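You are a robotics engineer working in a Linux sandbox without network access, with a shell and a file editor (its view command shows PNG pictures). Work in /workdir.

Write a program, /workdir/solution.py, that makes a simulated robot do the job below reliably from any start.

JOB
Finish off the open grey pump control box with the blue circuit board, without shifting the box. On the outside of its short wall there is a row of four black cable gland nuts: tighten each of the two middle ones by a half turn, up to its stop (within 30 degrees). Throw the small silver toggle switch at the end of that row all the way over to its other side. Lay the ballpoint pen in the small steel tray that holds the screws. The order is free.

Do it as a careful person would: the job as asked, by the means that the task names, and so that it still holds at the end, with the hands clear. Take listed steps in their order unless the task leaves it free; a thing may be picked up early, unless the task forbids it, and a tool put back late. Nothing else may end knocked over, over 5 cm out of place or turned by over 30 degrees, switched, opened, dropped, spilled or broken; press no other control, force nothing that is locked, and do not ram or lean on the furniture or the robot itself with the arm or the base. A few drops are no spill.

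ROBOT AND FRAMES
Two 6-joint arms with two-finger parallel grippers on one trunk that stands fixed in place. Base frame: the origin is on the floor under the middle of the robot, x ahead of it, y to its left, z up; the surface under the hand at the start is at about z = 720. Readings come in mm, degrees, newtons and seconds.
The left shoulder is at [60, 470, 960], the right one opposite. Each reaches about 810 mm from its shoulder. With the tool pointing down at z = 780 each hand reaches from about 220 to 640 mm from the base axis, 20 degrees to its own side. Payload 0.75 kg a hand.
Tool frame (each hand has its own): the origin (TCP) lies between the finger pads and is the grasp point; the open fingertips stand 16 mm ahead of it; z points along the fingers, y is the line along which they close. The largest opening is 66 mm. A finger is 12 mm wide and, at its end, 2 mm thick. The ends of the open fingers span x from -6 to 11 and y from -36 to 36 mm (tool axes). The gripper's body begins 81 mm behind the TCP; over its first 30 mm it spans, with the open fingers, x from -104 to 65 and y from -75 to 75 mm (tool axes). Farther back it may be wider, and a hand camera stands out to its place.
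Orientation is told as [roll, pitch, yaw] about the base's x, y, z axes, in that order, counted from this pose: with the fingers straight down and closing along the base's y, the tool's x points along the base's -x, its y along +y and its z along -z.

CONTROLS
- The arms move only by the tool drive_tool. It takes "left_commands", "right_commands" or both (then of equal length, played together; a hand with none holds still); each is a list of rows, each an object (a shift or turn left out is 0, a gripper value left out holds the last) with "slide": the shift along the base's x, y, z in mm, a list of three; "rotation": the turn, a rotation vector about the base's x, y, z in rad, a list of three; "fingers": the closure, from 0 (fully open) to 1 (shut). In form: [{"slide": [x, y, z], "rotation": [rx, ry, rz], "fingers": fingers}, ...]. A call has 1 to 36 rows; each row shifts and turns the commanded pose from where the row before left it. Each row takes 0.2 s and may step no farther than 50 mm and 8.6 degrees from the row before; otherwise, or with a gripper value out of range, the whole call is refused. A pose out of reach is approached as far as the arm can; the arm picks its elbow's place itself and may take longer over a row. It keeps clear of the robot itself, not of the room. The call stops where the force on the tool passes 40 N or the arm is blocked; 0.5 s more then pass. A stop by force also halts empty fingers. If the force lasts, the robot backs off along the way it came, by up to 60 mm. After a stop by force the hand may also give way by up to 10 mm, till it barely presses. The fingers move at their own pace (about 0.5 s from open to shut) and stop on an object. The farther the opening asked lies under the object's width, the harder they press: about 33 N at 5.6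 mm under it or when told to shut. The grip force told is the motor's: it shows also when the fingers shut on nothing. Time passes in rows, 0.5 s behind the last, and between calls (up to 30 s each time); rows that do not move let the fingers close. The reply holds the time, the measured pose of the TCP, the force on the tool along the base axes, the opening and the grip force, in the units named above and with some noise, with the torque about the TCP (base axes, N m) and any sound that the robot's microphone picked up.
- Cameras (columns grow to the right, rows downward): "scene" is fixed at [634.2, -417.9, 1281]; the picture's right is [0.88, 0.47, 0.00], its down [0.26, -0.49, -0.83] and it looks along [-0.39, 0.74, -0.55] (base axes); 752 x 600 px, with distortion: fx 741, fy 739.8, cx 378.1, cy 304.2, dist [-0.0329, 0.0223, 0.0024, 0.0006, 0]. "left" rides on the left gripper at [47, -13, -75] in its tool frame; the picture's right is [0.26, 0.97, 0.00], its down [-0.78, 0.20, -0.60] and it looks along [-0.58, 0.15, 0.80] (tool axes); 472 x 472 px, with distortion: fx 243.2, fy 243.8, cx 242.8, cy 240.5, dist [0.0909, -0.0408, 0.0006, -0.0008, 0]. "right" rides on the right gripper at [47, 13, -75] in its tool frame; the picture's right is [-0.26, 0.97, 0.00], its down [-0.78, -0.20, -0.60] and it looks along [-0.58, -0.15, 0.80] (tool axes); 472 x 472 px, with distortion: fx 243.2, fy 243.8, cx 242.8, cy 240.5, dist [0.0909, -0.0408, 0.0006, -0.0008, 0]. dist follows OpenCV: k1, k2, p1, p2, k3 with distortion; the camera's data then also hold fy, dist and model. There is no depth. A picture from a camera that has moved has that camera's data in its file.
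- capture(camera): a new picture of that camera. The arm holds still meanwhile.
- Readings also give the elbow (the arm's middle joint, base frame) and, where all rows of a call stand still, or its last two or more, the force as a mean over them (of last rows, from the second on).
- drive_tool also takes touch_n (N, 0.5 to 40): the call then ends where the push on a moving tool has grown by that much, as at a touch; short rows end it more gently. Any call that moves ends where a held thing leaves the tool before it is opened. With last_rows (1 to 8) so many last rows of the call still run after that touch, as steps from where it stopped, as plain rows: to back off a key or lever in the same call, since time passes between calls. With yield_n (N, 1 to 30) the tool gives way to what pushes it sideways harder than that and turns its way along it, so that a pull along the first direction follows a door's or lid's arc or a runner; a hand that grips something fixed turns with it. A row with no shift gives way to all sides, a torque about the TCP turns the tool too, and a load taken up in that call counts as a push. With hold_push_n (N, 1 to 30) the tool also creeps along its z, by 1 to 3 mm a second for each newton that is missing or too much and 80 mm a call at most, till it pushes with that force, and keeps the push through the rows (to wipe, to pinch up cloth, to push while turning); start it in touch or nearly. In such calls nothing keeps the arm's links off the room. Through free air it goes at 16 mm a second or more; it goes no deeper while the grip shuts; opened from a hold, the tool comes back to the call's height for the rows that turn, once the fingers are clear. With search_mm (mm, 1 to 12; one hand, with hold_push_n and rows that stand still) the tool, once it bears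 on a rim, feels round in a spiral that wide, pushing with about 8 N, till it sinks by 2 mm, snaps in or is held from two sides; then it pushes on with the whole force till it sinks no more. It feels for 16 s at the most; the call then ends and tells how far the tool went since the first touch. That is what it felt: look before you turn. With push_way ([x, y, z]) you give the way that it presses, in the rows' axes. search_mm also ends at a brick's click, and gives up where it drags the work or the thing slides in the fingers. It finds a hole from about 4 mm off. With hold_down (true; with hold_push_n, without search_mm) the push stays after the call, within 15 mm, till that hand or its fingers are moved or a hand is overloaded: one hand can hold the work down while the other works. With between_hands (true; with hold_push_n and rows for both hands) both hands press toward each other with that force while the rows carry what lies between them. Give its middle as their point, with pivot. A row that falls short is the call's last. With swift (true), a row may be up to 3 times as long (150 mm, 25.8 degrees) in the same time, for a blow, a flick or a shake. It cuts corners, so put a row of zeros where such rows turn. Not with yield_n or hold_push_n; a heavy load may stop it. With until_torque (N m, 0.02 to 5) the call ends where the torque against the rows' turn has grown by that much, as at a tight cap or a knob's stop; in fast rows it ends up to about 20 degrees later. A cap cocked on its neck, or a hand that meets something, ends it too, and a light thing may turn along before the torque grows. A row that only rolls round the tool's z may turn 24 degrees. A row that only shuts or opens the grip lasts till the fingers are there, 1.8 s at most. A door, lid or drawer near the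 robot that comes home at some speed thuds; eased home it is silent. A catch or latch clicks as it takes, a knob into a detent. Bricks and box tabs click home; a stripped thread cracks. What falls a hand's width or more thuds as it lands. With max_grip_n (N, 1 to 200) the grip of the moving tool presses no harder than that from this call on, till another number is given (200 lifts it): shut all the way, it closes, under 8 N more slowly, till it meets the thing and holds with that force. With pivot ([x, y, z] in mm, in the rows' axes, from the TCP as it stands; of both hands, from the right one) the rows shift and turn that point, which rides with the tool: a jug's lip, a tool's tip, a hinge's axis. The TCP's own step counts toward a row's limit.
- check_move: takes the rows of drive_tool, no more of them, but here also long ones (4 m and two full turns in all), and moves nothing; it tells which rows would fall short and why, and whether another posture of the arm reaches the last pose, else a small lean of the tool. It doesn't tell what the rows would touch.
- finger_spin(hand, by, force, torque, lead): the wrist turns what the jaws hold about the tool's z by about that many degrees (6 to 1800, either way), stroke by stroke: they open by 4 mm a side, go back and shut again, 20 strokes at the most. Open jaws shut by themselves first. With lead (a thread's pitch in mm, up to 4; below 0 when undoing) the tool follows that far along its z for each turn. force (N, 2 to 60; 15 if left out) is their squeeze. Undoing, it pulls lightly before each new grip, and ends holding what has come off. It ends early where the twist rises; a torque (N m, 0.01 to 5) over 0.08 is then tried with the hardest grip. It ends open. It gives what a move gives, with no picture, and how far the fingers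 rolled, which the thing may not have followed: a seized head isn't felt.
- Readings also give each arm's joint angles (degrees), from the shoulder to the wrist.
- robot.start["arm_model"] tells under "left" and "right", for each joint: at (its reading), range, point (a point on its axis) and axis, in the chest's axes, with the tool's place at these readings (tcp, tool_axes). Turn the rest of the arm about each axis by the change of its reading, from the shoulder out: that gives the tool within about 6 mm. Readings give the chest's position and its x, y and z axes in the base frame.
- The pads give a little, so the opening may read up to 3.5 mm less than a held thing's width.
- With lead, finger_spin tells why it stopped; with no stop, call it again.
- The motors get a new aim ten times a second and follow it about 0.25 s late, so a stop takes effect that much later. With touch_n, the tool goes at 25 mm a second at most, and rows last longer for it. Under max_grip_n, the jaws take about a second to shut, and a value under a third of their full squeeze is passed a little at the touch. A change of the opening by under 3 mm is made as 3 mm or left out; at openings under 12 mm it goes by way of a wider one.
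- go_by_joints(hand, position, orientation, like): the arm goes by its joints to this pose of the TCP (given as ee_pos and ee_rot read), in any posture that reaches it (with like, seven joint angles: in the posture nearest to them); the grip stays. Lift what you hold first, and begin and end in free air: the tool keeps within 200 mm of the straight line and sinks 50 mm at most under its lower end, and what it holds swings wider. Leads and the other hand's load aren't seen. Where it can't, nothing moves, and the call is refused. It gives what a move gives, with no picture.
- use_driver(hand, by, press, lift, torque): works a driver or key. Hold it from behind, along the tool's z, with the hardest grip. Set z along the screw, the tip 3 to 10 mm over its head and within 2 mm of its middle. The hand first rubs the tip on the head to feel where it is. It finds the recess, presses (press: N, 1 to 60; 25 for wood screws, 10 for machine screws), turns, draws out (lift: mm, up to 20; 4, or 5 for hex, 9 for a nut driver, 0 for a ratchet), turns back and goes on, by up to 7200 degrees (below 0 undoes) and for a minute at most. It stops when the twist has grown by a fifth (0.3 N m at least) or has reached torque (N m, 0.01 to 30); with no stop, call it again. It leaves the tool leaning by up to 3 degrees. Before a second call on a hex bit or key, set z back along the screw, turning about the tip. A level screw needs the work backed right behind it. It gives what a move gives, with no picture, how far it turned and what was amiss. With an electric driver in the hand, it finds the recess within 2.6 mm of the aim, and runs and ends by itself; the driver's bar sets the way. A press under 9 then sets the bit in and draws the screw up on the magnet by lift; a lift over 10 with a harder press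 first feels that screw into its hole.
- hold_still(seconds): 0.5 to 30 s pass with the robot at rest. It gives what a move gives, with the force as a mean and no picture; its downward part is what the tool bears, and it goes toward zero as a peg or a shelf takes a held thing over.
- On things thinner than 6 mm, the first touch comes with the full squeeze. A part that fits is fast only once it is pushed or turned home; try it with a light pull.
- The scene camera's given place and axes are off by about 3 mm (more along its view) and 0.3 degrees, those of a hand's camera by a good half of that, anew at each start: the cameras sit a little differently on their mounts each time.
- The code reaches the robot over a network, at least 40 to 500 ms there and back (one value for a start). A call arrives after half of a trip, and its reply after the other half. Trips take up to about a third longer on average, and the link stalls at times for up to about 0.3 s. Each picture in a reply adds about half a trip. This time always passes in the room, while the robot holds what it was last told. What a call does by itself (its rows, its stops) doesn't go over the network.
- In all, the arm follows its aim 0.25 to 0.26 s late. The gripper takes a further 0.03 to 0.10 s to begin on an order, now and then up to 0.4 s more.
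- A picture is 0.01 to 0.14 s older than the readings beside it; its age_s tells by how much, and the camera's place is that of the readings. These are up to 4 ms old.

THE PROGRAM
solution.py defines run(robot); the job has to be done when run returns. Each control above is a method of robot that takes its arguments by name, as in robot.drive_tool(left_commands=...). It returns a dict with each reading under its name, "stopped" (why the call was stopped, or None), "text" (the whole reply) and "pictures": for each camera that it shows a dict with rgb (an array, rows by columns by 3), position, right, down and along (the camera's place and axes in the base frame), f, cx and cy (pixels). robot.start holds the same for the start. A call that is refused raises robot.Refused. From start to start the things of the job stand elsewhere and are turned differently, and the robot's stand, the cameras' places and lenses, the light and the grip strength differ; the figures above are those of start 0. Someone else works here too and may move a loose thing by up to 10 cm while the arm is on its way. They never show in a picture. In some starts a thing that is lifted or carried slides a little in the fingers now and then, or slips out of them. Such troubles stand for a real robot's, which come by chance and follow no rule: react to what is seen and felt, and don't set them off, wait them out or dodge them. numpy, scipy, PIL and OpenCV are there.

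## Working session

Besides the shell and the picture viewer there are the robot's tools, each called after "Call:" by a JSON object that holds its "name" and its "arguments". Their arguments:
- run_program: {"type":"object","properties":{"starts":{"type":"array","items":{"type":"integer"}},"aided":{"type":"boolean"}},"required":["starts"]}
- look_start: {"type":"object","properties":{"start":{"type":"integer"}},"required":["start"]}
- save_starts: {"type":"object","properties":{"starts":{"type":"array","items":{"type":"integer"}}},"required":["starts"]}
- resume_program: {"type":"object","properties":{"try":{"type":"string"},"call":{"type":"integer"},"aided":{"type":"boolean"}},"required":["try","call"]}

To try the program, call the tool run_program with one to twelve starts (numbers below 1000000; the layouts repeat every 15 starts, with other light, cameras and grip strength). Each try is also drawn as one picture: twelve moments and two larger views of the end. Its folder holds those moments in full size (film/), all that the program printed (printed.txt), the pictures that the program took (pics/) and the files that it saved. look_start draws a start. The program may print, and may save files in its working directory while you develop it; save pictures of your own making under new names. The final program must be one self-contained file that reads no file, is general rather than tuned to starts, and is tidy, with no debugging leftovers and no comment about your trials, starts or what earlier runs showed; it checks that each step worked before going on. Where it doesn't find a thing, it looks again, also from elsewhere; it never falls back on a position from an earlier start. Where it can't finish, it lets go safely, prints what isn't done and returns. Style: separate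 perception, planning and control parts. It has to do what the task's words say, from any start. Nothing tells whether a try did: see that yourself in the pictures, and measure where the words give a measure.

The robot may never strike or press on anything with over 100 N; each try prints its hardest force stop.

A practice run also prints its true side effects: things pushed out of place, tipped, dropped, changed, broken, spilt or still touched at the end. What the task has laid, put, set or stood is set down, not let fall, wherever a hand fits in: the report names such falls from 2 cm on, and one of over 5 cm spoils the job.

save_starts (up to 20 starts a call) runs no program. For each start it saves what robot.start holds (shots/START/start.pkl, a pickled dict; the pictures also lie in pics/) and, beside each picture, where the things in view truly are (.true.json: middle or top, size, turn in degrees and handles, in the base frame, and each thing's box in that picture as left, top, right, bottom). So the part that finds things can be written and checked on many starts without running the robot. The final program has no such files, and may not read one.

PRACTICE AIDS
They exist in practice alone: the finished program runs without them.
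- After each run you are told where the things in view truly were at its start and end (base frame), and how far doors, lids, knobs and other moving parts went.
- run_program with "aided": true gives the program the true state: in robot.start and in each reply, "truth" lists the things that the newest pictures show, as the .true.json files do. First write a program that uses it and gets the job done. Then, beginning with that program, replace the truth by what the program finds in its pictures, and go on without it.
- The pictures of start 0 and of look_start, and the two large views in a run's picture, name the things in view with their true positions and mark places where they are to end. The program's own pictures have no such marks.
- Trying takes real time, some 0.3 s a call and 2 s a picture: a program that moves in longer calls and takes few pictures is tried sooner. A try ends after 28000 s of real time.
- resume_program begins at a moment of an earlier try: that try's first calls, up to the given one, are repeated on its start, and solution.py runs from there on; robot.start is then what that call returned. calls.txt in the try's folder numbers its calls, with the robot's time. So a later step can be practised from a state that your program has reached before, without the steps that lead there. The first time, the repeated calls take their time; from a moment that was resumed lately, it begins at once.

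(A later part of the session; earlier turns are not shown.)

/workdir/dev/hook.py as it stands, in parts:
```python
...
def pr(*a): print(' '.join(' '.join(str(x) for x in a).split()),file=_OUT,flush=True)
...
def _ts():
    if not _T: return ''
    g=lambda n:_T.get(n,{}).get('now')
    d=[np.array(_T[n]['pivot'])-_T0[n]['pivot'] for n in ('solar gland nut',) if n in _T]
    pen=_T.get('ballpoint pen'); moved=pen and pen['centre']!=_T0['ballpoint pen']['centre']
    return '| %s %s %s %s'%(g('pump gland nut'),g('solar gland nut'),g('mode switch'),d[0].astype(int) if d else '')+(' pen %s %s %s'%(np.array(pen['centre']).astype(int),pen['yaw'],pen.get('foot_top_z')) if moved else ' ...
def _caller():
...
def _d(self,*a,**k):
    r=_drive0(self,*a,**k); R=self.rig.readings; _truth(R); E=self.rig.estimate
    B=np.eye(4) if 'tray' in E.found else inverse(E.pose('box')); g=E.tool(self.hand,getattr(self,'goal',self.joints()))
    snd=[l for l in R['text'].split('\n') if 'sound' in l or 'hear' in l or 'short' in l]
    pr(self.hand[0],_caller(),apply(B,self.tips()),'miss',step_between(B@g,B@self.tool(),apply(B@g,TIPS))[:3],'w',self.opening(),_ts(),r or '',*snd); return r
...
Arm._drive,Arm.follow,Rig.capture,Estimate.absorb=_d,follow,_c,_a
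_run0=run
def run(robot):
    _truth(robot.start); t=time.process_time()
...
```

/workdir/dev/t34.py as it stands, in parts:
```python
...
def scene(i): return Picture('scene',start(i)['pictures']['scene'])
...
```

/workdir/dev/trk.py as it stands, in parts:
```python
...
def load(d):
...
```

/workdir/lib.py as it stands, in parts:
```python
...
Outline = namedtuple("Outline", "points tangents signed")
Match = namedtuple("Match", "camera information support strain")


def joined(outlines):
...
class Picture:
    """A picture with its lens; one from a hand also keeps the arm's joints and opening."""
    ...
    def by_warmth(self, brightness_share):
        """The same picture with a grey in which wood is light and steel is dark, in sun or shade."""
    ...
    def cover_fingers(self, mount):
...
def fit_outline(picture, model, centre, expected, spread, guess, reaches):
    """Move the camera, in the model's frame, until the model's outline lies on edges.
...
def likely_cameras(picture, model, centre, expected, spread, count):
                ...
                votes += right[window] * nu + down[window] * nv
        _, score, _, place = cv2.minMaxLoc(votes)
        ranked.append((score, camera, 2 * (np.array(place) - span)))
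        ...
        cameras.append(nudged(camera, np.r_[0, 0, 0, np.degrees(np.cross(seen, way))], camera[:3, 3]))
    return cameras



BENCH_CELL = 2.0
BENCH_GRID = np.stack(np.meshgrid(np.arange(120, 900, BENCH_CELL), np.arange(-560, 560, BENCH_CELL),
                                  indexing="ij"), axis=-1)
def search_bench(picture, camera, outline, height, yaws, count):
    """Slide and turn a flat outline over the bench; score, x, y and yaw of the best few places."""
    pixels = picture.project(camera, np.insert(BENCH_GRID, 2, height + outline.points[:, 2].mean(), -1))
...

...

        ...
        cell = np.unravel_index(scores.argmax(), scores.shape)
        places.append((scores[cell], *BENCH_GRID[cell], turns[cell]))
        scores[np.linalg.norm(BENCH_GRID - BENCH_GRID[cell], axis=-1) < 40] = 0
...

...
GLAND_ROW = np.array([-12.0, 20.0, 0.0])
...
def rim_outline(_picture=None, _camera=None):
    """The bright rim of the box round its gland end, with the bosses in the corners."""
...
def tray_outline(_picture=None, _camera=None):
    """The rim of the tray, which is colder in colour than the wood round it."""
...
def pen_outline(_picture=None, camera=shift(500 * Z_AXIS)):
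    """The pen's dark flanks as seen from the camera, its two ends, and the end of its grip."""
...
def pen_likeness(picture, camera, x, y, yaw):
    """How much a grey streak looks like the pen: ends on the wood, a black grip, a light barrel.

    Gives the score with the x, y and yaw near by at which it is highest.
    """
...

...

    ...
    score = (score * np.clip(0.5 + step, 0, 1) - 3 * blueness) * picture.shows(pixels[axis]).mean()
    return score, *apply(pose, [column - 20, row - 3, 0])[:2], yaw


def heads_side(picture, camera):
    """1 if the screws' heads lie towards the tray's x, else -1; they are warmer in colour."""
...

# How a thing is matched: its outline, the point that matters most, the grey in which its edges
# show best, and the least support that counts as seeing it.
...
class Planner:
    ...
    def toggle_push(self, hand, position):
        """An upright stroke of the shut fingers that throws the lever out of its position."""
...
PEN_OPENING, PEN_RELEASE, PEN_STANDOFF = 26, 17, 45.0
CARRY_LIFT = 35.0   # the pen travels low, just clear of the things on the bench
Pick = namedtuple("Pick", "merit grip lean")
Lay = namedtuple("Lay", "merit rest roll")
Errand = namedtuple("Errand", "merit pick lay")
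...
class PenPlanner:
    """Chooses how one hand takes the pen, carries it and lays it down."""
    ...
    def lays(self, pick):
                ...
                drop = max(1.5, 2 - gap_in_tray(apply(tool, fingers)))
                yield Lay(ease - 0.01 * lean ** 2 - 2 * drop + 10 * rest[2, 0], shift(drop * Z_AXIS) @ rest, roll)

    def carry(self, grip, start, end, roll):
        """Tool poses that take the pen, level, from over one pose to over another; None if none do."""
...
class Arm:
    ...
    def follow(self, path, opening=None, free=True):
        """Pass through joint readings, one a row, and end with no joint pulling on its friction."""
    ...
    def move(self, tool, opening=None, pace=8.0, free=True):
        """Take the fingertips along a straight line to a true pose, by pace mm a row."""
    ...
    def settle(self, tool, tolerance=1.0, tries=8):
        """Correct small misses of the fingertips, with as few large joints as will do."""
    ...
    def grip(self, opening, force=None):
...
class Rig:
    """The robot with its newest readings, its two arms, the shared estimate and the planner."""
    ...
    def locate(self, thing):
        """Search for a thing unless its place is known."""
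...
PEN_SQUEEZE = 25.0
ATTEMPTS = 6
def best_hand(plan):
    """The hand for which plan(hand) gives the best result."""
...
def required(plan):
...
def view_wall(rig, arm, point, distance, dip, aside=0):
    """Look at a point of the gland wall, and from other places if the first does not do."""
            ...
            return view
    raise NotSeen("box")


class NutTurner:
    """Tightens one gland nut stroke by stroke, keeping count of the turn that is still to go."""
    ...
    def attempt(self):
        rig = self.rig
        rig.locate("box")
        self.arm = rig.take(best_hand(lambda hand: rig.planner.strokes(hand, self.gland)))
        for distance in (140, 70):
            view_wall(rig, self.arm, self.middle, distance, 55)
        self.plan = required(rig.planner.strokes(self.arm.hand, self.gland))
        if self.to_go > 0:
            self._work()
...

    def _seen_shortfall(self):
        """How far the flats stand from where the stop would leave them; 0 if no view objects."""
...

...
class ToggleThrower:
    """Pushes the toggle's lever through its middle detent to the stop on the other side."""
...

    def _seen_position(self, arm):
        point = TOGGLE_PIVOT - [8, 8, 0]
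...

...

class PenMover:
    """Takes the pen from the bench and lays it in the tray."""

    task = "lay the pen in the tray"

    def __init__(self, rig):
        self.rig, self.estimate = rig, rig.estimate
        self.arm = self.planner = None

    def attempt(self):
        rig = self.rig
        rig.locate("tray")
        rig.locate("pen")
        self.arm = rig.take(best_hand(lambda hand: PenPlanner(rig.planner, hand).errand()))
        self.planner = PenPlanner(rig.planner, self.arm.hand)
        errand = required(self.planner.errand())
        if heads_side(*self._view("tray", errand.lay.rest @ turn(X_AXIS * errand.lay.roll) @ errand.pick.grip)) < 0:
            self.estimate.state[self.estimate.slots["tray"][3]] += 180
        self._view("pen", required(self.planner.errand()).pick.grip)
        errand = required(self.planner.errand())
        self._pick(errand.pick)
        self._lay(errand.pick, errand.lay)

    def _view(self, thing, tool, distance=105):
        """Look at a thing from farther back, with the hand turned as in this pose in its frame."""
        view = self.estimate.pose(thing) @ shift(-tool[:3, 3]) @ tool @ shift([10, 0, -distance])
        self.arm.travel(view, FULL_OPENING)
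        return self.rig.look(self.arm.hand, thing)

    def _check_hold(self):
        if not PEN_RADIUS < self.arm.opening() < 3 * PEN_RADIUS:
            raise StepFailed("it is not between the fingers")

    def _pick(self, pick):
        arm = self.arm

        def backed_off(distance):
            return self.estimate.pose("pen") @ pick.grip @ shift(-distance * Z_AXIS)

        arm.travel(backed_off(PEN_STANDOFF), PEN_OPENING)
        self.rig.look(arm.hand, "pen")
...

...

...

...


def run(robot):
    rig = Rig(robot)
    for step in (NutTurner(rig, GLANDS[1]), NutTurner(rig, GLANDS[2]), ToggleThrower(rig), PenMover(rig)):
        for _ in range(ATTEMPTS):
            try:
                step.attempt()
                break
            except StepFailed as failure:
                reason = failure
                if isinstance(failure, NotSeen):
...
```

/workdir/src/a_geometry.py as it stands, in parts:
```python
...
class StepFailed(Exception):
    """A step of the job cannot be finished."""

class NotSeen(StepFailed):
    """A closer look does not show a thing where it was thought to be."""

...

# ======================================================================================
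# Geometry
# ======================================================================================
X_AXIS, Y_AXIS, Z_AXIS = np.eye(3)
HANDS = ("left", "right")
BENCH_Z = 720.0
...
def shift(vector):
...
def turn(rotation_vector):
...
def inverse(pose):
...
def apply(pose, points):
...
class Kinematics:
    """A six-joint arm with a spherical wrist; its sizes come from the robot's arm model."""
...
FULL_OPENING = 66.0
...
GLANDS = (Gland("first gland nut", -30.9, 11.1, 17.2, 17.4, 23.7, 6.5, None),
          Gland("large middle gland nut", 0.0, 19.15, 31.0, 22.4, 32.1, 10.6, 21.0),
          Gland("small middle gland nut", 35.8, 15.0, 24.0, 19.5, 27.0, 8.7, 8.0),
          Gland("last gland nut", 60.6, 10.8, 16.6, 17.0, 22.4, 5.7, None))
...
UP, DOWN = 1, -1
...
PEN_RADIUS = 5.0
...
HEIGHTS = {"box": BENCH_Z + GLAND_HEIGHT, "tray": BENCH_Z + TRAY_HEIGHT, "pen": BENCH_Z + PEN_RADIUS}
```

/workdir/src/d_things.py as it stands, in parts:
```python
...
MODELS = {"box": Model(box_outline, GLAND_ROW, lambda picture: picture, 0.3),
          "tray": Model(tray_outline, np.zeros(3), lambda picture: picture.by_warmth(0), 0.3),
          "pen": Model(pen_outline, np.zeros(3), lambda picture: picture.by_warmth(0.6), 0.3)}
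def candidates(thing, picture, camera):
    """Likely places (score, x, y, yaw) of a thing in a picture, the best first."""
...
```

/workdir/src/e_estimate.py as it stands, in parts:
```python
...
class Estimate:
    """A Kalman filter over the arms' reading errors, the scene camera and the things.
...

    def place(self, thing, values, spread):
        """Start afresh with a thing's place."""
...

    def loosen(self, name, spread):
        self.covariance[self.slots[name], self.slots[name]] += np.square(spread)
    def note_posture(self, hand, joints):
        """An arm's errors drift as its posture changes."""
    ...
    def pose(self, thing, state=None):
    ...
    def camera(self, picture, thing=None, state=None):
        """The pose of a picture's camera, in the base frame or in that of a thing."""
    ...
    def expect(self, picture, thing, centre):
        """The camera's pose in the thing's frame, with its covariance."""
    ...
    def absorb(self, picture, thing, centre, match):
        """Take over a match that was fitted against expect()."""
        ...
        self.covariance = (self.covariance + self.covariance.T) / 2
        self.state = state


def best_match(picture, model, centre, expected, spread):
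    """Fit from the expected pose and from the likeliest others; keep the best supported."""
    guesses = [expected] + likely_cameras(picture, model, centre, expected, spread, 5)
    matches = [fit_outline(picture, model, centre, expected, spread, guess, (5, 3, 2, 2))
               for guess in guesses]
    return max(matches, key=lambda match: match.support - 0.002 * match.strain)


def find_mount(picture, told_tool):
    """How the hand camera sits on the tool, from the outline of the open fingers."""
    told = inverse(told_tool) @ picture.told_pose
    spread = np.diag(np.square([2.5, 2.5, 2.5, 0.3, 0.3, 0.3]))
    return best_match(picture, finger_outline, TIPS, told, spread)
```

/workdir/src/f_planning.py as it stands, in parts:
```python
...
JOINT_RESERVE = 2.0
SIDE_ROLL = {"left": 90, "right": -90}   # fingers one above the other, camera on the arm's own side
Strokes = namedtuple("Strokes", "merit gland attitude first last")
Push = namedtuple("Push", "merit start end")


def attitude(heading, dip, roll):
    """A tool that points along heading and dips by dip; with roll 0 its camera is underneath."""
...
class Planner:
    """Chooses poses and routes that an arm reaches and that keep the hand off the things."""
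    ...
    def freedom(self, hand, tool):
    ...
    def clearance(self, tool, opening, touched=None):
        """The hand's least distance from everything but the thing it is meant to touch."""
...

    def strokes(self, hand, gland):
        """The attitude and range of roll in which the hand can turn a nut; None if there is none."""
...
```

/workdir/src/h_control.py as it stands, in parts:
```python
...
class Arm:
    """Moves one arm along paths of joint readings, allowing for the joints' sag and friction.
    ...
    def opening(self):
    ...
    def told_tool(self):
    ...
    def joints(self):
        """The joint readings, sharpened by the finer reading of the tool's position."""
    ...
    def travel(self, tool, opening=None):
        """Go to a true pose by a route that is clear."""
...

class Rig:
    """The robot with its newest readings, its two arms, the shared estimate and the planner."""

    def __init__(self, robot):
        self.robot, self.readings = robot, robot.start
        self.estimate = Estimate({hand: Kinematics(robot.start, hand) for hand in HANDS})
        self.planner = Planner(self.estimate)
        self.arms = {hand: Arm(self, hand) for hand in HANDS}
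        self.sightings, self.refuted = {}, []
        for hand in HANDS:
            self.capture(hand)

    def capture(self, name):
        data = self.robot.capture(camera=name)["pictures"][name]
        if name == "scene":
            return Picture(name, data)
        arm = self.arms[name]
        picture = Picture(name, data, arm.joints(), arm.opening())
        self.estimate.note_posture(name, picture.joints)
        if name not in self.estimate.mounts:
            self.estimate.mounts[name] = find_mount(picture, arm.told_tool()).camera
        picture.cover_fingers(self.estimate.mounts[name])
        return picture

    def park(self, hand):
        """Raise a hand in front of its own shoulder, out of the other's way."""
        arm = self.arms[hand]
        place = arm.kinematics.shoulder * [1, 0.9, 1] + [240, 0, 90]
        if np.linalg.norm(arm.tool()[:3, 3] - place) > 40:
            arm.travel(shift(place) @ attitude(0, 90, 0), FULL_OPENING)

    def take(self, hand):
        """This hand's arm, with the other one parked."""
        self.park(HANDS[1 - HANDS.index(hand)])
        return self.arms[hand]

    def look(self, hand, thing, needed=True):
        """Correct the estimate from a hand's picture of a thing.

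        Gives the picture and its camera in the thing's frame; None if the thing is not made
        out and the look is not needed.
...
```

View /workdir/runs/016_start28/film.png

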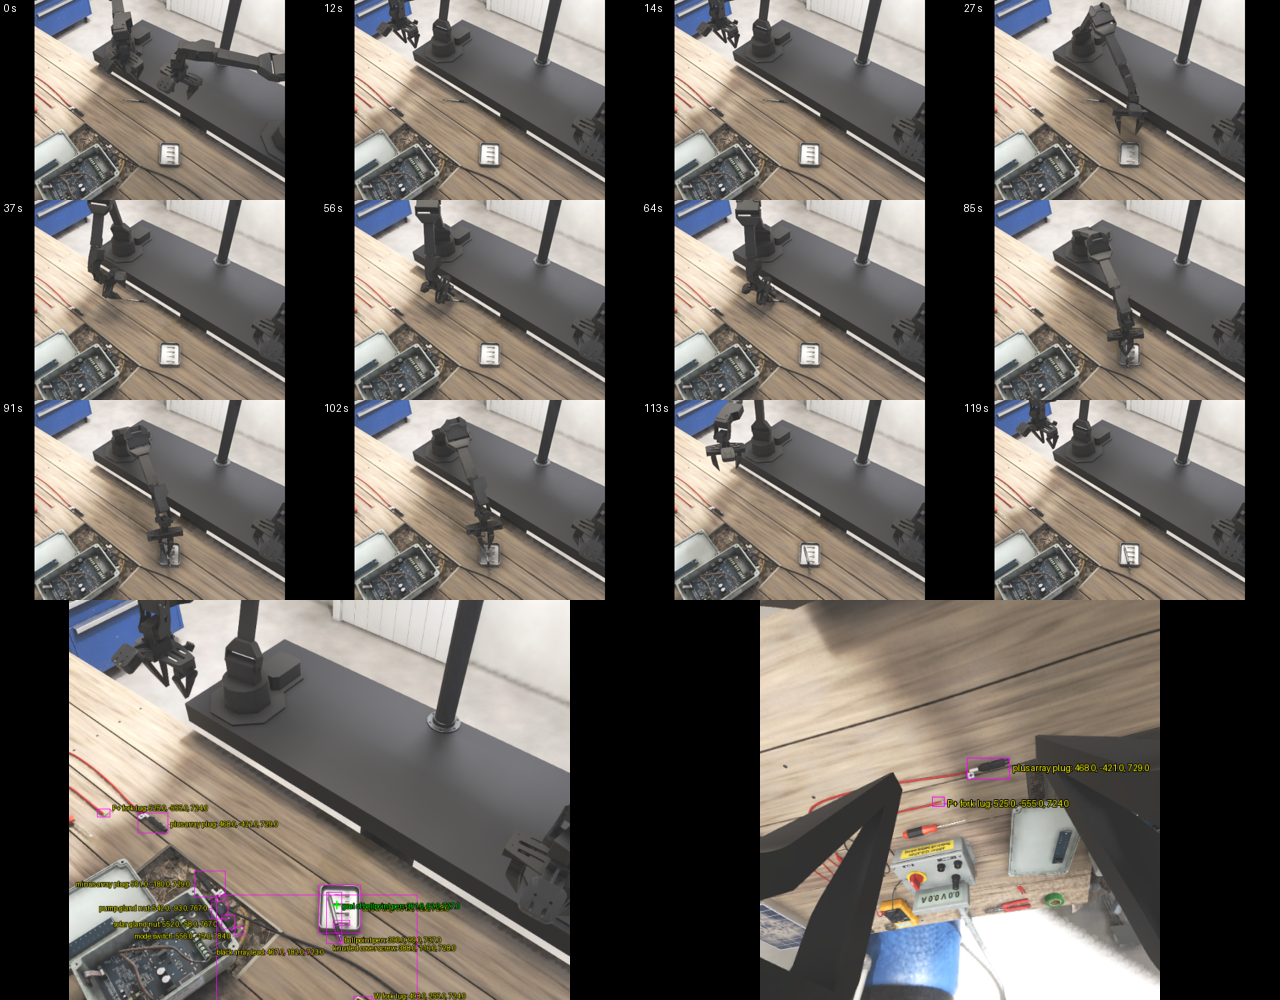

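```bash
cd /workdir; python3 - <<'E'
import json,glob
for t in json.load(open(glob.glob('shots/13/pics/*scene.true.json')[0])) if isinstance(json.load(open(glob.glob('shots/13/pics/*scene.true.json')[0])),list) else json.load(open(glob.glob('shots/13/pics/*scene.true.json')[0])).get('things'):
    print(json.dumps(t)[:420])
E
```

```text
{"name": "ballpoint pen", "centre": [227.0, -241.0, 724.0], "size": [138.0, 12.0, 10.0], "yaw": -59.0, "tilt": 22, "foot_top_z": [717.0, 731.0], "box": [224, 302, 321, 313]}
{"name": "screw tray", "centre": [361.0, 92.0, 728.0], "size": [90.0, 110.0, 16.0], "yaw": 126.0, "tilt": 0, "foot_top_z": [720.0, 736.0], "box": [381, 438, 474, 532]}
{"name": "pump gland nut", "centre": [542.0, -93.0, 767.0], "handles": [[545.0, -93.0, 767.0]], "moves": "turns", "axis": [0.98, -0.21, 0.0], "pivot": [562.0, -97.0, 767.0], "now": 0.0, "shut_open": [0.0, 180.0], "box": [153, 478, 189, 516]}
{"name": "solar gland nut", "centre": [552.0, -58.0, 767.0], "handles": [[554.0, -59.0, 767.0]], "moves": "turns", "axis": [0.98, -0.21, 0.0], "pivot": [569.0, -62.0, 767.0], "now": 0.0, "shut_open": [0.0, 180.0], "box": [175, 506, 203, 535]}
{"name": "mode switch", "centre": [556.0, -15.0, 784.0], "handles": [[552.0, -14.0, 786.0]], "moves": "turns", "axis": [-0.21, -0.98, 0.0], "pivot": [568.0, -18.0, 778.0], "now": -25.0, "shut_open": [-25.0, 25.0], "box": [205, 527, 223, 547]}
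{"name": "knurled cover screw", "centre": [351.0, 89.0, 728.0], "size": [11.0, 11.0, 35.0], "yaw": 175.0, "tilt": 82, "foot_top_z": [720.0, 737.0], "box": [411, 469, 444, 480]}
{"name": "knurled cover screw", "centre": [369.0, 102.0, 728.0], "size": [11.0, 11.0, 35.0], "yaw": 175.0, "tilt": 82, "foot_top_z": [720.0, 737.0], "box": [413, 487, 447, 498]}
{"name": "knurled cover screw", "centre": [332.0, 75.0, 728.0], "size": [11.0, 11.0, 35.0], "yaw": 175.0, "tilt": 82, "foot_top_z": [720.0, 737.0], "box": [410, 452, 443, 463]}
{"name": "knurled cover screw", "centre": [388.0, 116.0, 728.0], "size": [11.0, 11.0, 35.0], "yaw": 175.0, "tilt": 82, "foot_top_z": [720.0, 737.0], "box": [415, 506, 449, 517]}
{"name": "black array lead", "centre": [467.0, 182.0, 723.0], "corners": [[511.0, -142.0, 728.0], [465.0, 510.0, 724.0], [465.0, 510.0, 724.0], [511.0, -142.0, 728.0]], "top_z": 728.0, "box": [165, 474, 514, 615]}
{"name": "sensor gland nut", "centre": [539.0, -124.0, 767.0], "handles": [[541.0, -124.0, 767.0]], "moves": "turns", "axis": [0.98, -0.21, 0.0], "pivot": [555.0, -127.0, 767.0], "now": 0.0, "shut_open": [0.0, 180.0], "box": [142, 469, 162, 490]}
{"name": "minus array plug", "centre": [501.0, -180.0, 729.0], "size": [26.0, 17.0, 90.0], "yaw": 171.0, "tilt": 90, "foot_top_z": [719.0, 738.0], "box": [122, 431, 184, 479]}
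{"name": "W fork lug", "centre": [498.0, 255.0, 724.0], "size": [7.0, 17.0, 30.0], "yaw": -33.0, "tilt": 90, "foot_top_z": [720.0, 727.0]}
{"name": "battery gland nut", "centre": [559.0, -34.0, 767.0], "handles": [[561.0, -35.0, 767.0]], "moves": "turns", "axis": [0.98, -0.21, 0.0], "pivot": [574.0, -38.0, 767.0], "now": 0.0, "shut_open": [0.0, 180.0], "box": [190, 527, 210, 542]}
{"name": "V fork lug", "centre": [530.0, 255.0, 724.0], "size": [7.0, 17.0, 30.0], "yaw": -27.0, "tilt": 90, "foot_top_z": [720.0, 727.0]}
{"name": "plus array plug", "centre": [468.0, -421.0, 729.0], "size": [26.0, 17.0, 90.0], "yaw": 0.0, "tilt": 90, "foot_top_z": [719.0, 738.0], "box": [14, 337, 72, 369]}
```

```bash
cd /workdir; ls start0 start0/pics runs/016_start28/film; cat runs/016_start28/printed.txt | cut -c1-300 | head; python3 - <<'E'
import cv2
im=cv2.imread('start0/pics/000_scene.png'); print(im.shape)
import numpy as np
g=(im[...,1]>200)&(im[...,0]<80)&(im[...,2]<80); ys,xs=np.nonzero(g); print(xs.min(),xs.max(),ys.min(),ys.max())
cv2.imwrite('v/goal.png',cv2.resize(im[max(0,ys.min()-30):ys.max()+30,max(0,xs.min()-50):xs.max()+30],None,fx=4,fy=4,interpolation=cv2.INTER_CUBIC))
E
```

```text
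runs/016_start28/film:
00_0s.png
01_12s.png
02_14s.png
03_27s.png
04_37s.png
05_56s.png
06_64s.png
07_85s.png
08_91s.png
09_102s.png
10_113s.png
11_119s.png

start0:
pics

start0/pics:
000_left.json
000_left.png
000_right.json
000_right.png
000_scene.json
000_scene.png
(600, 752, 3)
450 646 348 360
```

View /workdir/v/goal.png

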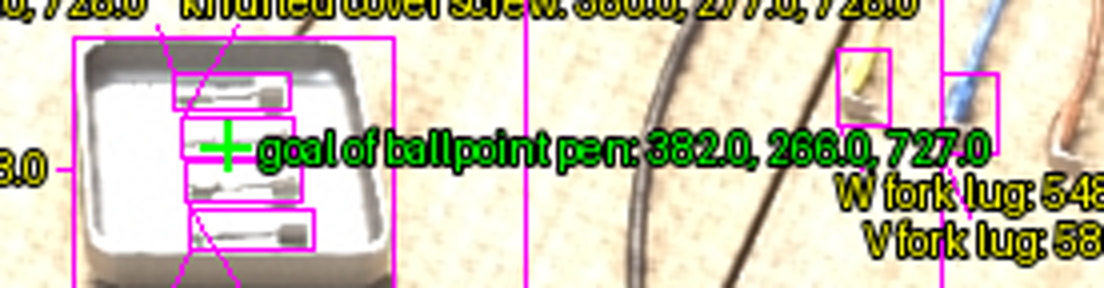

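```bash
cd /workdir; cp -r src src_bak1; python3 - <<'E'
import re
p='src/h_control.py'; s=open(p).read()
i=s.index('class Rig:')
s=s[:i]+'''class Rig:
    """The robot with its newest readings, its two arms, the shared estimate and the planner."""

    def __init__(self, robot):
        self.robot, self.readings = robot, robot.start
        self.estimate = Estimate({hand: Kinematics(robot.start, hand) for hand in HANDS})
        self.planner = Planner(self.estimate)
        self.arms = {hand: Arm(self, hand) for hand in HANDS}
        for hand in HANDS:
            self.capture(hand)
        scene = self.capture("scene")
        for thing, model in MODELS.items():
            place = candidates(thing, scene, self.estimate.camera(scene))[0]
            if place.score > model.clear_score:
                self.estimate.suppose(thing, place, scene)

    def capture(self, name):
        data = self.robot.capture(camera=name)["pictures"][name]
        if name == "scene":
            return Picture(name, data)
        arm = self.arms[name]
        picture = Picture(name, data, arm.joints(), arm.opening())
        self.estimate.note_posture(name, picture.joints)
        if name not in self.estimate.mounts:
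            self.estimate.mounts[name] = find_mount(picture, arm.told_tool()).camera
        picture.cover_fingers(self.estimate.mounts[name])
        return picture

    def park(self, hand):
        """Raise a hand in front of its own shoulder, out of the other's way."""
        arm = self.arms[hand]
        place = arm.kinematics.shoulder * [1, 0.9, 1] + [240, 0, 90]
        if np.linalg.norm(arm.tool()[:3, 3] - place) > 40:
            arm.travel(shift(place) @ attitude(0, 90, 0))

    def take(self, hand):
        """This hand's arm, with the other one parked."""
        self.park(HANDS[1 - HANDS.index(hand)])
        return self.arms[hand]

    def look(self, hand, thing, needed=True):
        """Correct the estimate from a hand's picture of a thing.

        Gives the picture and its camera in the thing's frame; None if the thing is not made
        out and the look is not needed.
        """
        picture, model = self.capture(hand), MODELS[thing]
        match = best_match(model.prepare(picture), model.outline, model.centre,
                           *self.estimate.expect(picture, thing, model.centre))
        if not model.convinces(picture, match):
            if needed:
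                raise NotSeen(thing)
            return None
        self.estimate.absorb(picture, thing, model.centre, match)
        return picture, match.camera

    def _overviews(self):
        """Pictures of the bench: the scene camera's, then the hands' from several places."""
        for hand in HANDS:
            self.park(hand)
        yield self.capture("scene")
        for (x, y), hand in itertools.product(((280, 170), (470, 170), (270, 0), (420, 20)), HANDS):
            place = [x, y * np.sign(SIDE_ROLL[hand]), BENCH_Z + 290]
            self.take(hand).travel(shift(place) @ attitude(0, 84, 0), FULL_OPENING)
            yield self.capture(hand)

    def _guesses(self, thing):
        """Put a thing's estimate at one likely place after another, the doubtful ones last."""
        if thing in self.estimate.found:
            yield
        doubtful = []
        for picture in self._overviews():
            for place in candidates(thing, picture, self.estimate.camera(picture)):
                if place.score > MODELS[thing].clear_score:
                    yield self.estimate.suppose(thing, place, picture)
                else:
                    doubtful.append((place, picture))
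        for place, picture in sorted(doubtful, key=lambda guess: -guess[0].score)[:4]:
            yield self.estimate.suppose(thing, place, picture)

    def find(self, thing, confirm):
        """Search for a thing until confirm(), a closer look, succeeds; gives what that gives."""
        for _ in self._guesses(thing):
            try:
                return confirm()
            except StepFailed:
                continue
        raise StepFailed(f"the {thing} is not found within reach")
'''
open(p,'w').write(s)

p='src/e_estimate.py'; s=open(p).read()
old=s[s.index('    def place(self, thing, values, spread):'):s.index('    def loosen(')]
s=s.replace(old,'')
s=s.replace('''        self.state = state

''','''        self.state = state

    def suppose(self, thing, place, picture):
        """Start afresh with a thing at a place where an overview seems to show it."""
        slots, model = self.slots[thing], MODELS[thing]
        self.found.add(thing)
        self.state[slots] = place.x, place.y, HEIGHTS[thing], place.yaw
        self.covariance[slots, :] = self.covariance[:, slots] = 0
        self.loosen(thing, [40, 40, 0.5, 8])
        expected, spread = self.expect(picture, thing, model.centre)
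        outline = rim_outline if thing == "box" else model.outline
        match = fit_outline(model.prepare(picture), outline, model.centre, expected, spread, expected, (3, 2, 2))
        self.absorb(picture, thing, model.centre, match)
        self.loosen(thing, [3, 3, 0, 1])

''')
open(p,'w').write(s)

p='src/f_planning.py'; s=open(p).read()
s=s.replace('''Push = namedtuple("Push", "merit start end")
''','''Push = namedtuple("Push", "merit start end")
View = namedtuple("View", "merit tool")
''')
s=s.replace('''    def strokes(self, hand, gland):''','''    def bench_view(self, hand, point, like=None):
        """A view of a point on the bench, from above or with the hand turned like a given pose."""
        way, views = point - self.estimate.kinematics[hand].shoulder, []
        if like is None:
            like = attitude(np.degrees(np.arctan2(way[1], way[0])), 90, 0)
        for *lean, distance in itertools.product(range(-30, 31, 10), range(-30, 31, 10), [0], (120, 90)):
            tool = shift(point) @ turn(lean) @ shift(-like[:3, 3]) @ like @ shift([10, 0, -distance])
            if self.freedom(hand, tool) > 2 * JOINT_RESERVE and self.clearance(tool, FULL_OPENING) > 15:
                views.append(View(distance / 4 - np.linalg.norm(lean), tool))
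        return max(views, key=lambda view: view.merit, default=None)

    def strokes(self, hand, gland):''')
open(p,'w').write(s)
E
grep -n "def candidates" -A14 src/d_things.py; cat dev/t36.py dev/t38.py dev/t34.py
```

```text
92:def candidates(thing, picture, camera):
93-    """Likely places (score, x, y, yaw) of a thing in a picture, the best first."""
94-    height = HEIGHTS[thing]
95-    if thing == "box":
96-        places, least = search_bench(picture, camera, rim_outline(), height, np.arange(-90, 91, 2.5), 3), 0.3
97-    elif thing == "tray":
98-        places, least = search_bench(picture.by_warmth(0), camera, tray_outline(), height, range(0, 180, 4), 3), 0.4
99-    else:
100-        streaks = search_bench(picture.by_warmth(0), camera, pen_outline(), height, range(0, 180, 3), 60)
101-        places, least = [pen_likeness(picture, camera, x, y, yaw + flip)
102-                         for _, x, y, yaw in streaks for flip in (0, 180)], 0.85
103-    return sorted((place for place in places if place[0] > least), reverse=True)[:3]
from t34 import *
import time
from multiprocessing import Pool
cv2.setNumThreads(1)
what=sys.argv[1]; share=float(sys.argv[2]) if len(sys.argv)>2 else 0
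def tru(i,what):
    if what=='box': return true_box(i)[[0,1,3]],360
    t=truth(i%15)[{'pen':'ballpoint pen','tray':'screw tray'}[what]]; return np.r_[t['centre'][:2],t['yaw']],180
def f(i):
    p=scene(i); T,per=tru(i,what)
    if what=='box': c=search_bench(p,p.told_pose,rim_outline(),HEIGHTS[what],np.arange(-91,92,2.5),5)
    if what=='tray': c=search_bench(p.by_warmth(share),p.told_pose,tray_outline(),HEIGHTS[what],np.arange(0,180,4),5)
    if what=='pen': c=search_bench(p.by_warmth(share),p.told_pose,lone_pen_outline(),HEIGHTS[what],np.arange(0,180,3),8)
    c=np.array(c); ok=(np.hypot(*(c[:,1:3]-T[:2]).T)<25)&(abs(wrap(c[:,3]-T[2],per))<10)
    pickle.dump(c,open(f'/tmp/c_{what}_{share}_{i}.pkl','wb'))
    far=np.hypot(*(c[:,1:3]-T[:2]).T)>70
    return i,(int(np.argmax(ok)) if ok.any() else -1),c[ok,0].max() if ok.any() else 0,c[far,0].max(),*(c[np.argmax(ok),1:3]-T[:2]),wrap(c[np.argmax(ok),3]-T[2],360 if what!='tray' else 180)
if __name__=='__main__':
    t=time.time(); R=np.array(Pool(2).map(f,range(75))); print(what,share,'time',round((time.time()-t)/37,1))
    print('true',np.percentile(R[:,2],[0,5,25,50,100]),'false',np.percentile(R[:,3],[0,50,75,95,100]),'err',np.percentile(abs(R[R[:,1]>=0,4:]),[50,95,100],axis=0).T.ravel())
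    print(*['%d:r%d %.2f/%.2f'%tuple(r[:4]) for r in R if r[2]<1.1*r[3]],sep='; ')
from t34 import *
from multiprocessing import Pool
cv2.setNumThreads(1)
def f(i):
    p=scene(i); t=truth(i%15)['ballpoint pen']
    c=pickle.load(open(f'/tmp/pc{i}.pkl','rb')); R=np.array([pen_likeness(p,p.told_pose,k[1],k[2],k[3]+fl) for k in c for fl in (0,180)])
    d=np.hypot(*(R[:,1:3]-t['centre'][:2]).T); a=abs(wrap(R[:,3]-t['yaw']))
    return R,(d<20)&(a<10),(d>30)|(a>20)
if __name__=='__main__':
    D=Pool(2).map(f,range(75))
    S=np.array([(i,R[ok,0].max() if ok.any() else 0,R[far,0].max()) for i,(R,ok,far) in enumerate(D)])
    print(np.percentile(S[:,1],[5,25,50]),np.percentile(S[:,2],[50,95,100]),*['%d %.2f/%.2f;'%tuple(s) for s in S if s[1]<1.15*s[2]][:14])
from u2 import *
def scene(i): return Picture('scene',start(i)['pictures']['scene'])
def rect(p,cam,xs,ys,z):
    X,Y=np.meshgrid(xs,ys); U=p.project(cam,np.stack([X,Y,0*X+z],-1)).astype(np.float32)
    return cv2.remap(p.rgb,U[...,0],U[...,1],cv2.INTER_LINEAR)
def P(v): return shift(v[:3])@turn(Z_AXIS*v[3])
if __name__=='__main__':
    ims=[]
    for i in range(15,63):
        p=scene(i); cam=inverse(P(true_box(i)))@p.told_pose
        im=rect(p,cam,np.arange(-50,300,2.),np.arange(150,-110,-2.),0)[:,:,::-1].astype(np.uint8).copy(); cv2.putText(im,str(i),(150,12),0,.4,(0,255,255)); ims.append(im)
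    cv2.imwrite('../v/a.png',grid(ims,8))
```

```bash
cd /workdir; python3 - <<'E'
p='src/b_edges.py'; s=open(p).read()
s=s.replace('''Match = namedtuple("Match", "camera information support strain")
''','''Match = namedtuple("Match", "camera information support strain")
Place = namedtuple("Place", "score x y yaw")
''')
s=s.replace("places.append((scores[cell], *BENCH_GRID[cell], turns[cell]))","places.append(Place(scores[cell], *BENCH_GRID[cell], turns[cell]))")
s=s.replace('''over the bench; score, x, y and yaw of the best few places."""''','''over the bench; the best few places."""''')
s=s.replace("return cameras\n\n\n\n","return cameras\n\n\n")
open(p,'w').write(s)

p='src/d_things.py'; s=open(p).read()
s=s.replace("    return score, *apply(pose, [column - 20, row - 3, 0])[:2], yaw","    return Place(score, *apply(pose, [column - 20, row - 3, 0])[:2], yaw)")
s=s.replace("    Gives the score with the x, y and yaw near by at which it is highest.","    Gives the place near by at which the score is highest.")
s=s[:s.index('# How a thing is matched')]+'''def box_places(picture, camera):
    return search_bench(picture, camera, rim_outline(), HEIGHTS["box"], np.arange(-90, 91, 2.5), 2)


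def tray_places(picture, camera):
    return search_bench(picture.by_warmth(0), camera, tray_outline(), HEIGHTS["tray"], range(0, 180, 4), 2)


def pen_places(picture, camera):
    streaks = search_bench(picture.by_warmth(0), camera, pen_outline(), HEIGHTS["pen"], range(0, 180, 3), 60)
    return sorted((max(pen_likeness(picture, camera, x, y, yaw + flip) for flip in (0, 180))
                   for _, x, y, yaw in streaks), reverse=True)[:2]


# How a thing is found: its likeliest places in an overview and the score that leaves little
# doubt; its outline, the point that matters most, the grey in which its edges show best, and
# the test of a close match.
Model = namedtuple("Model", "places clear_score outline centre prepare convinces")
MODELS = {"box": Model(box_places, 0.5, box_outline, GLAND_ROW, lambda picture: picture,
                       lambda picture, match: match.support > 0.3),
          "tray": Model(tray_places, 0.48, tray_outline, np.zeros(3), lambda picture: picture.by_warmth(0),
                        lambda picture, match: match.support > 0.4),
          "pen": Model(pen_places, 1.1, pen_outline, np.zeros(3), lambda picture: picture.by_warmth(0.6),
                       lambda picture, match: match.support > 0.3)}
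'''
open(p,'w').write(s)

p='src/h_control.py'; s=open(p).read()
s=s.replace("candidates(thing, scene, self.estimate.camera(scene))[0]","model.places(scene, self.estimate.camera(scene))[0]")
s=s.replace("candidates(thing, picture, self.estimate.camera(picture))","MODELS[thing].places(picture, self.estimate.camera(picture))")
open(p,'w').write(s)

p='src/j_job.py'; s=open(p).read()
s=s.replace('''        rig = self.rig
        rig.locate("box")
        self.arm = rig.take(best_hand(lambda hand: rig.planner.strokes(hand, self.gland)))
        for distance in (140, 70):
            view_wall(rig, self.arm, self.middle, distance, 55)
        self.plan = required(rig.planner.strokes(self.arm.hand, self.gland))
''','''        self.rig.find("box", self._approach)
        self.plan = required(self.rig.planner.strokes(self.arm.hand, self.gland))
''')
s=s.replace('''    def _seen_shortfall(self):''','''    def _approach(self):
        self.arm = self.rig.take(best_hand(lambda hand: self.rig.planner.strokes(hand, self.gland)))
        for distance in (140, 70):
            view_wall(self.rig, self.arm, self.middle, distance, 55)

    def _seen_shortfall(self):''')
s=s.replace('''        rig = self.rig
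        rig.locate("box")
        arm = rig.take(best_hand(lambda hand: rig.planner.toggle_push(hand, self.origin or UP)))
        view_wall(rig, arm, GLAND_ROW + 30 * Y_AXIS, 120, 50)
''','''        rig = self.rig
        arm = rig.find("box", self._approach)
''')
s=s.replace('''    def _seen_position(self, arm):''','''    def _approach(self):
        arm = self.rig.take(best_hand(lambda hand: self.rig.planner.toggle_push(hand, self.origin or UP)))
        view_wall(self.rig, arm, GLAND_ROW + 30 * Y_AXIS, 120, 50)
        return arm

    def _seen_position(self, arm):''')
s=s[:s.index('class PenMover')]+'''class PenMover:
    """Takes the pen from the bench and lays it in the tray."""

    task = "lay the pen in the tray"

    def __init__(self, rig):
        self.rig, self.estimate = rig, rig.estimate
        self.arm = self.planner = None
        self.touched = False

    def attempt(self):
        rig = self.rig
        if self._seen_in_tray():
            return
        rig.find("pen", lambda: self._view_from_above("pen"))
        self.arm = rig.take(best_hand(lambda hand: PenPlanner(rig.planner, hand).errand()))
        self.planner = PenPlanner(rig.planner, self.arm.hand)
        self._view("tray", required(self.planner.errand()).lay.tool)
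        self._view("pen", required(self.planner.errand()).pick.grip)
        errand = required(self.planner.errand())
        self._pick(errand.pick)
        self._lay(errand.pick, errand.lay)
        if not self._seen_in_tray():
            raise StepFailed("it is not seen in the tray")

    def _view(self, thing, tool=None):
        """Look at a thing from above, or with the hand turned like a tool pose in its frame."""
        pose = self.estimate.pose(thing)
        view = self.rig.planner.bench_view(self.arm.hand, pose[:3, 3], None if tool is None else pose @ tool)
        self.arm.travel(required(view).tool, FULL_OPENING)
        return self.rig.look(self.arm.hand, thing)

    def _view_from_above(self, thing):
        point = self.estimate.pose(thing)[:3, 3]
        self.arm = self.rig.take(best_hand(lambda hand: self.rig.planner.bench_view(hand, point)))
        return self._view(thing)

    def _seen_in_tray(self):
        picture, camera = self.rig.find("tray", lambda: self._view_from_above("tray"))
        if heads_side(picture, camera) < 0:
            self.estimate.state[self.estimate.slots["tray"][3]] += 180
        return self.touched

    def _check_hold(self):
        if not PEN_RADIUS < self.arm.opening() < 3 * PEN_RADIUS:
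            raise StepFailed("it is not between the fingers")

    def _pick(self, pick):
        arm = self.arm

        def backed_off(distance):
            return self.estimate.pose("pen") @ pick.grip @ shift(-distance * Z_AXIS)

        arm.travel(backed_off(PEN_STANDOFF), PEN_OPENING)
        self.rig.look(arm.hand, "pen")
        arm.move(backed_off(20), pace=4)
        self.rig.look(arm.hand, "pen")
        arm.settle(backed_off(20), 1.5)
        self.touched = True
        arm.move(shift(-2.5 * Z_AXIS) @ backed_off(0), pace=3, free=False)
        arm.grip(0, PEN_SQUEEZE)
        arm.move(shift(CARRY_LIFT * Z_AXIS) @ backed_off(0), pace=5)
        self._check_hold()
        self.rig.capture(arm.hand)

    def _lay(self, pick, lay):
        arm = self.arm

        def above(height):
            return shift(height * Z_AXIS) @ self.estimate.pose("tray") @ lay.tool

        way = required(self.planner.carry(pick.grip, self.estimate.pose("pen"), self.estimate.pose("tray") @ lay.rest, lay.roll))
        arm.follow([self.estimate.joints(arm.hand, tool) for tool in way])
        self._check_hold()
        self.rig.look(arm.hand, "tray")
        arm.move(above(19), pace=4)
        self._check_hold()
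        self.rig.look(arm.hand, "tray")
        arm.settle(above(19), 1.5)
        arm.move(above(0), pace=3, free=False)
        arm.grip(PEN_RELEASE)
        arm.move(above(10) @ shift(-35 * Z_AXIS), pace=4)


def run(robot):
    rig = Rig(robot)
    for step in (NutTurner(rig, GLANDS[1]), NutTurner(rig, GLANDS[2]), ToggleThrower(rig), PenMover(rig)):
        for _ in range(ATTEMPTS):
            try:
                step.attempt()
                break
            except StepFailed as failure:
                reason = failure
        else:
            print(f"Not done: {step.task}: {reason}.")
    for hand in HANDS:
        rig.park(hand)
'''
open(p,'w').write(s)

p='src/g_penplan.py'; s=open(p).read()
s=s.replace('"merit rest roll")','"merit rest roll tool")')
s=s.replace('''                yield Lay(ease - 0.01 * lean ** 2 - 2 * drop + 10 * rest[2, 0], shift(drop * Z_AXIS) @ rest, roll)''','''                yield Lay(ease - 0.01 * lean ** 2 - 2 * drop + 10 * rest[2, 0], rest, roll,
                          shift(drop * Z_AXIS) @ tool)''')
open(p,'w').write(s)
p='src/a_geometry.py'; s=open(p).read()
s=s[:s.index('class NotSeen')]+s[s.index('# ======================================================================================\n# Geometry'):]
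s=s.replace("- 90))\n\n\n\n","- 90))\n\n\n")
open(p,'w').write(s)
p='src/h_control.py'; s=open(p).read()
s=s.replace('raise NotSeen(thing)','raise StepFailed(f"the {thing} is not seen where it should be")'); open(p,'w').write(s)
p='src/j_job.py'; s=open(p).read()
s=s.replace('raise NotSeen("box")','raise StepFailed("the gland wall is not seen")'); open(p,'w').write(s)

p='dev/hook.py'; s=open(p).read()
s=s.replace("B=np.eye(4) if 'tray' in E.found else inverse(E.pose('box'))","B=np.eye(4) if _PEN or 'box' not in E.found else inverse(E.pose('box'))")
s=s.replace("_run0=run\n","""_PEN=[]
_pa0,_su0=PenMover.attempt,Estimate.suppose
def _pa(self): _PEN.append(1); return _pa0(self)
def _su(self,thing,place,p): pr('SUPPOSE',thing,p.name,round(float(place[0]),2),np.array(place[1:])); return _su0(self,thing,place,p)
def _fi(self,*a): pr('FAIL',*a); Exception.__init__(self,*a)
PenMover.attempt,Estimate.suppose,StepFailed.__init__=_pa,_su,_fi
_run0=run
""")
s=s.replace("""+(' pen %s""","""+(' tray %s'%_T['screw tray']['centre'] if 'screw tray' in _T and _T['screw tray']['centre']!=_T0['screw tray']['centre'] else '')+(' pen %s""")
open(p,'w').write(s)
open('dev/x6.py','w').write('''
def run(robot):
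    rig=Rig(robot)
    step=PenMover(rig)
    for _ in range(4):
        try: step.touched=False; step.attempt(); break
        except StepFailed as f: print('FAILED',f)
    for h in HANDS: rig.park(h)
''')
E
./build.sh "dev/x6.py dev/hook.py"; python3 -m pyflakes lib.py 2>/dev/null; python3 -c "import lib"
```

```text
(no output)
```

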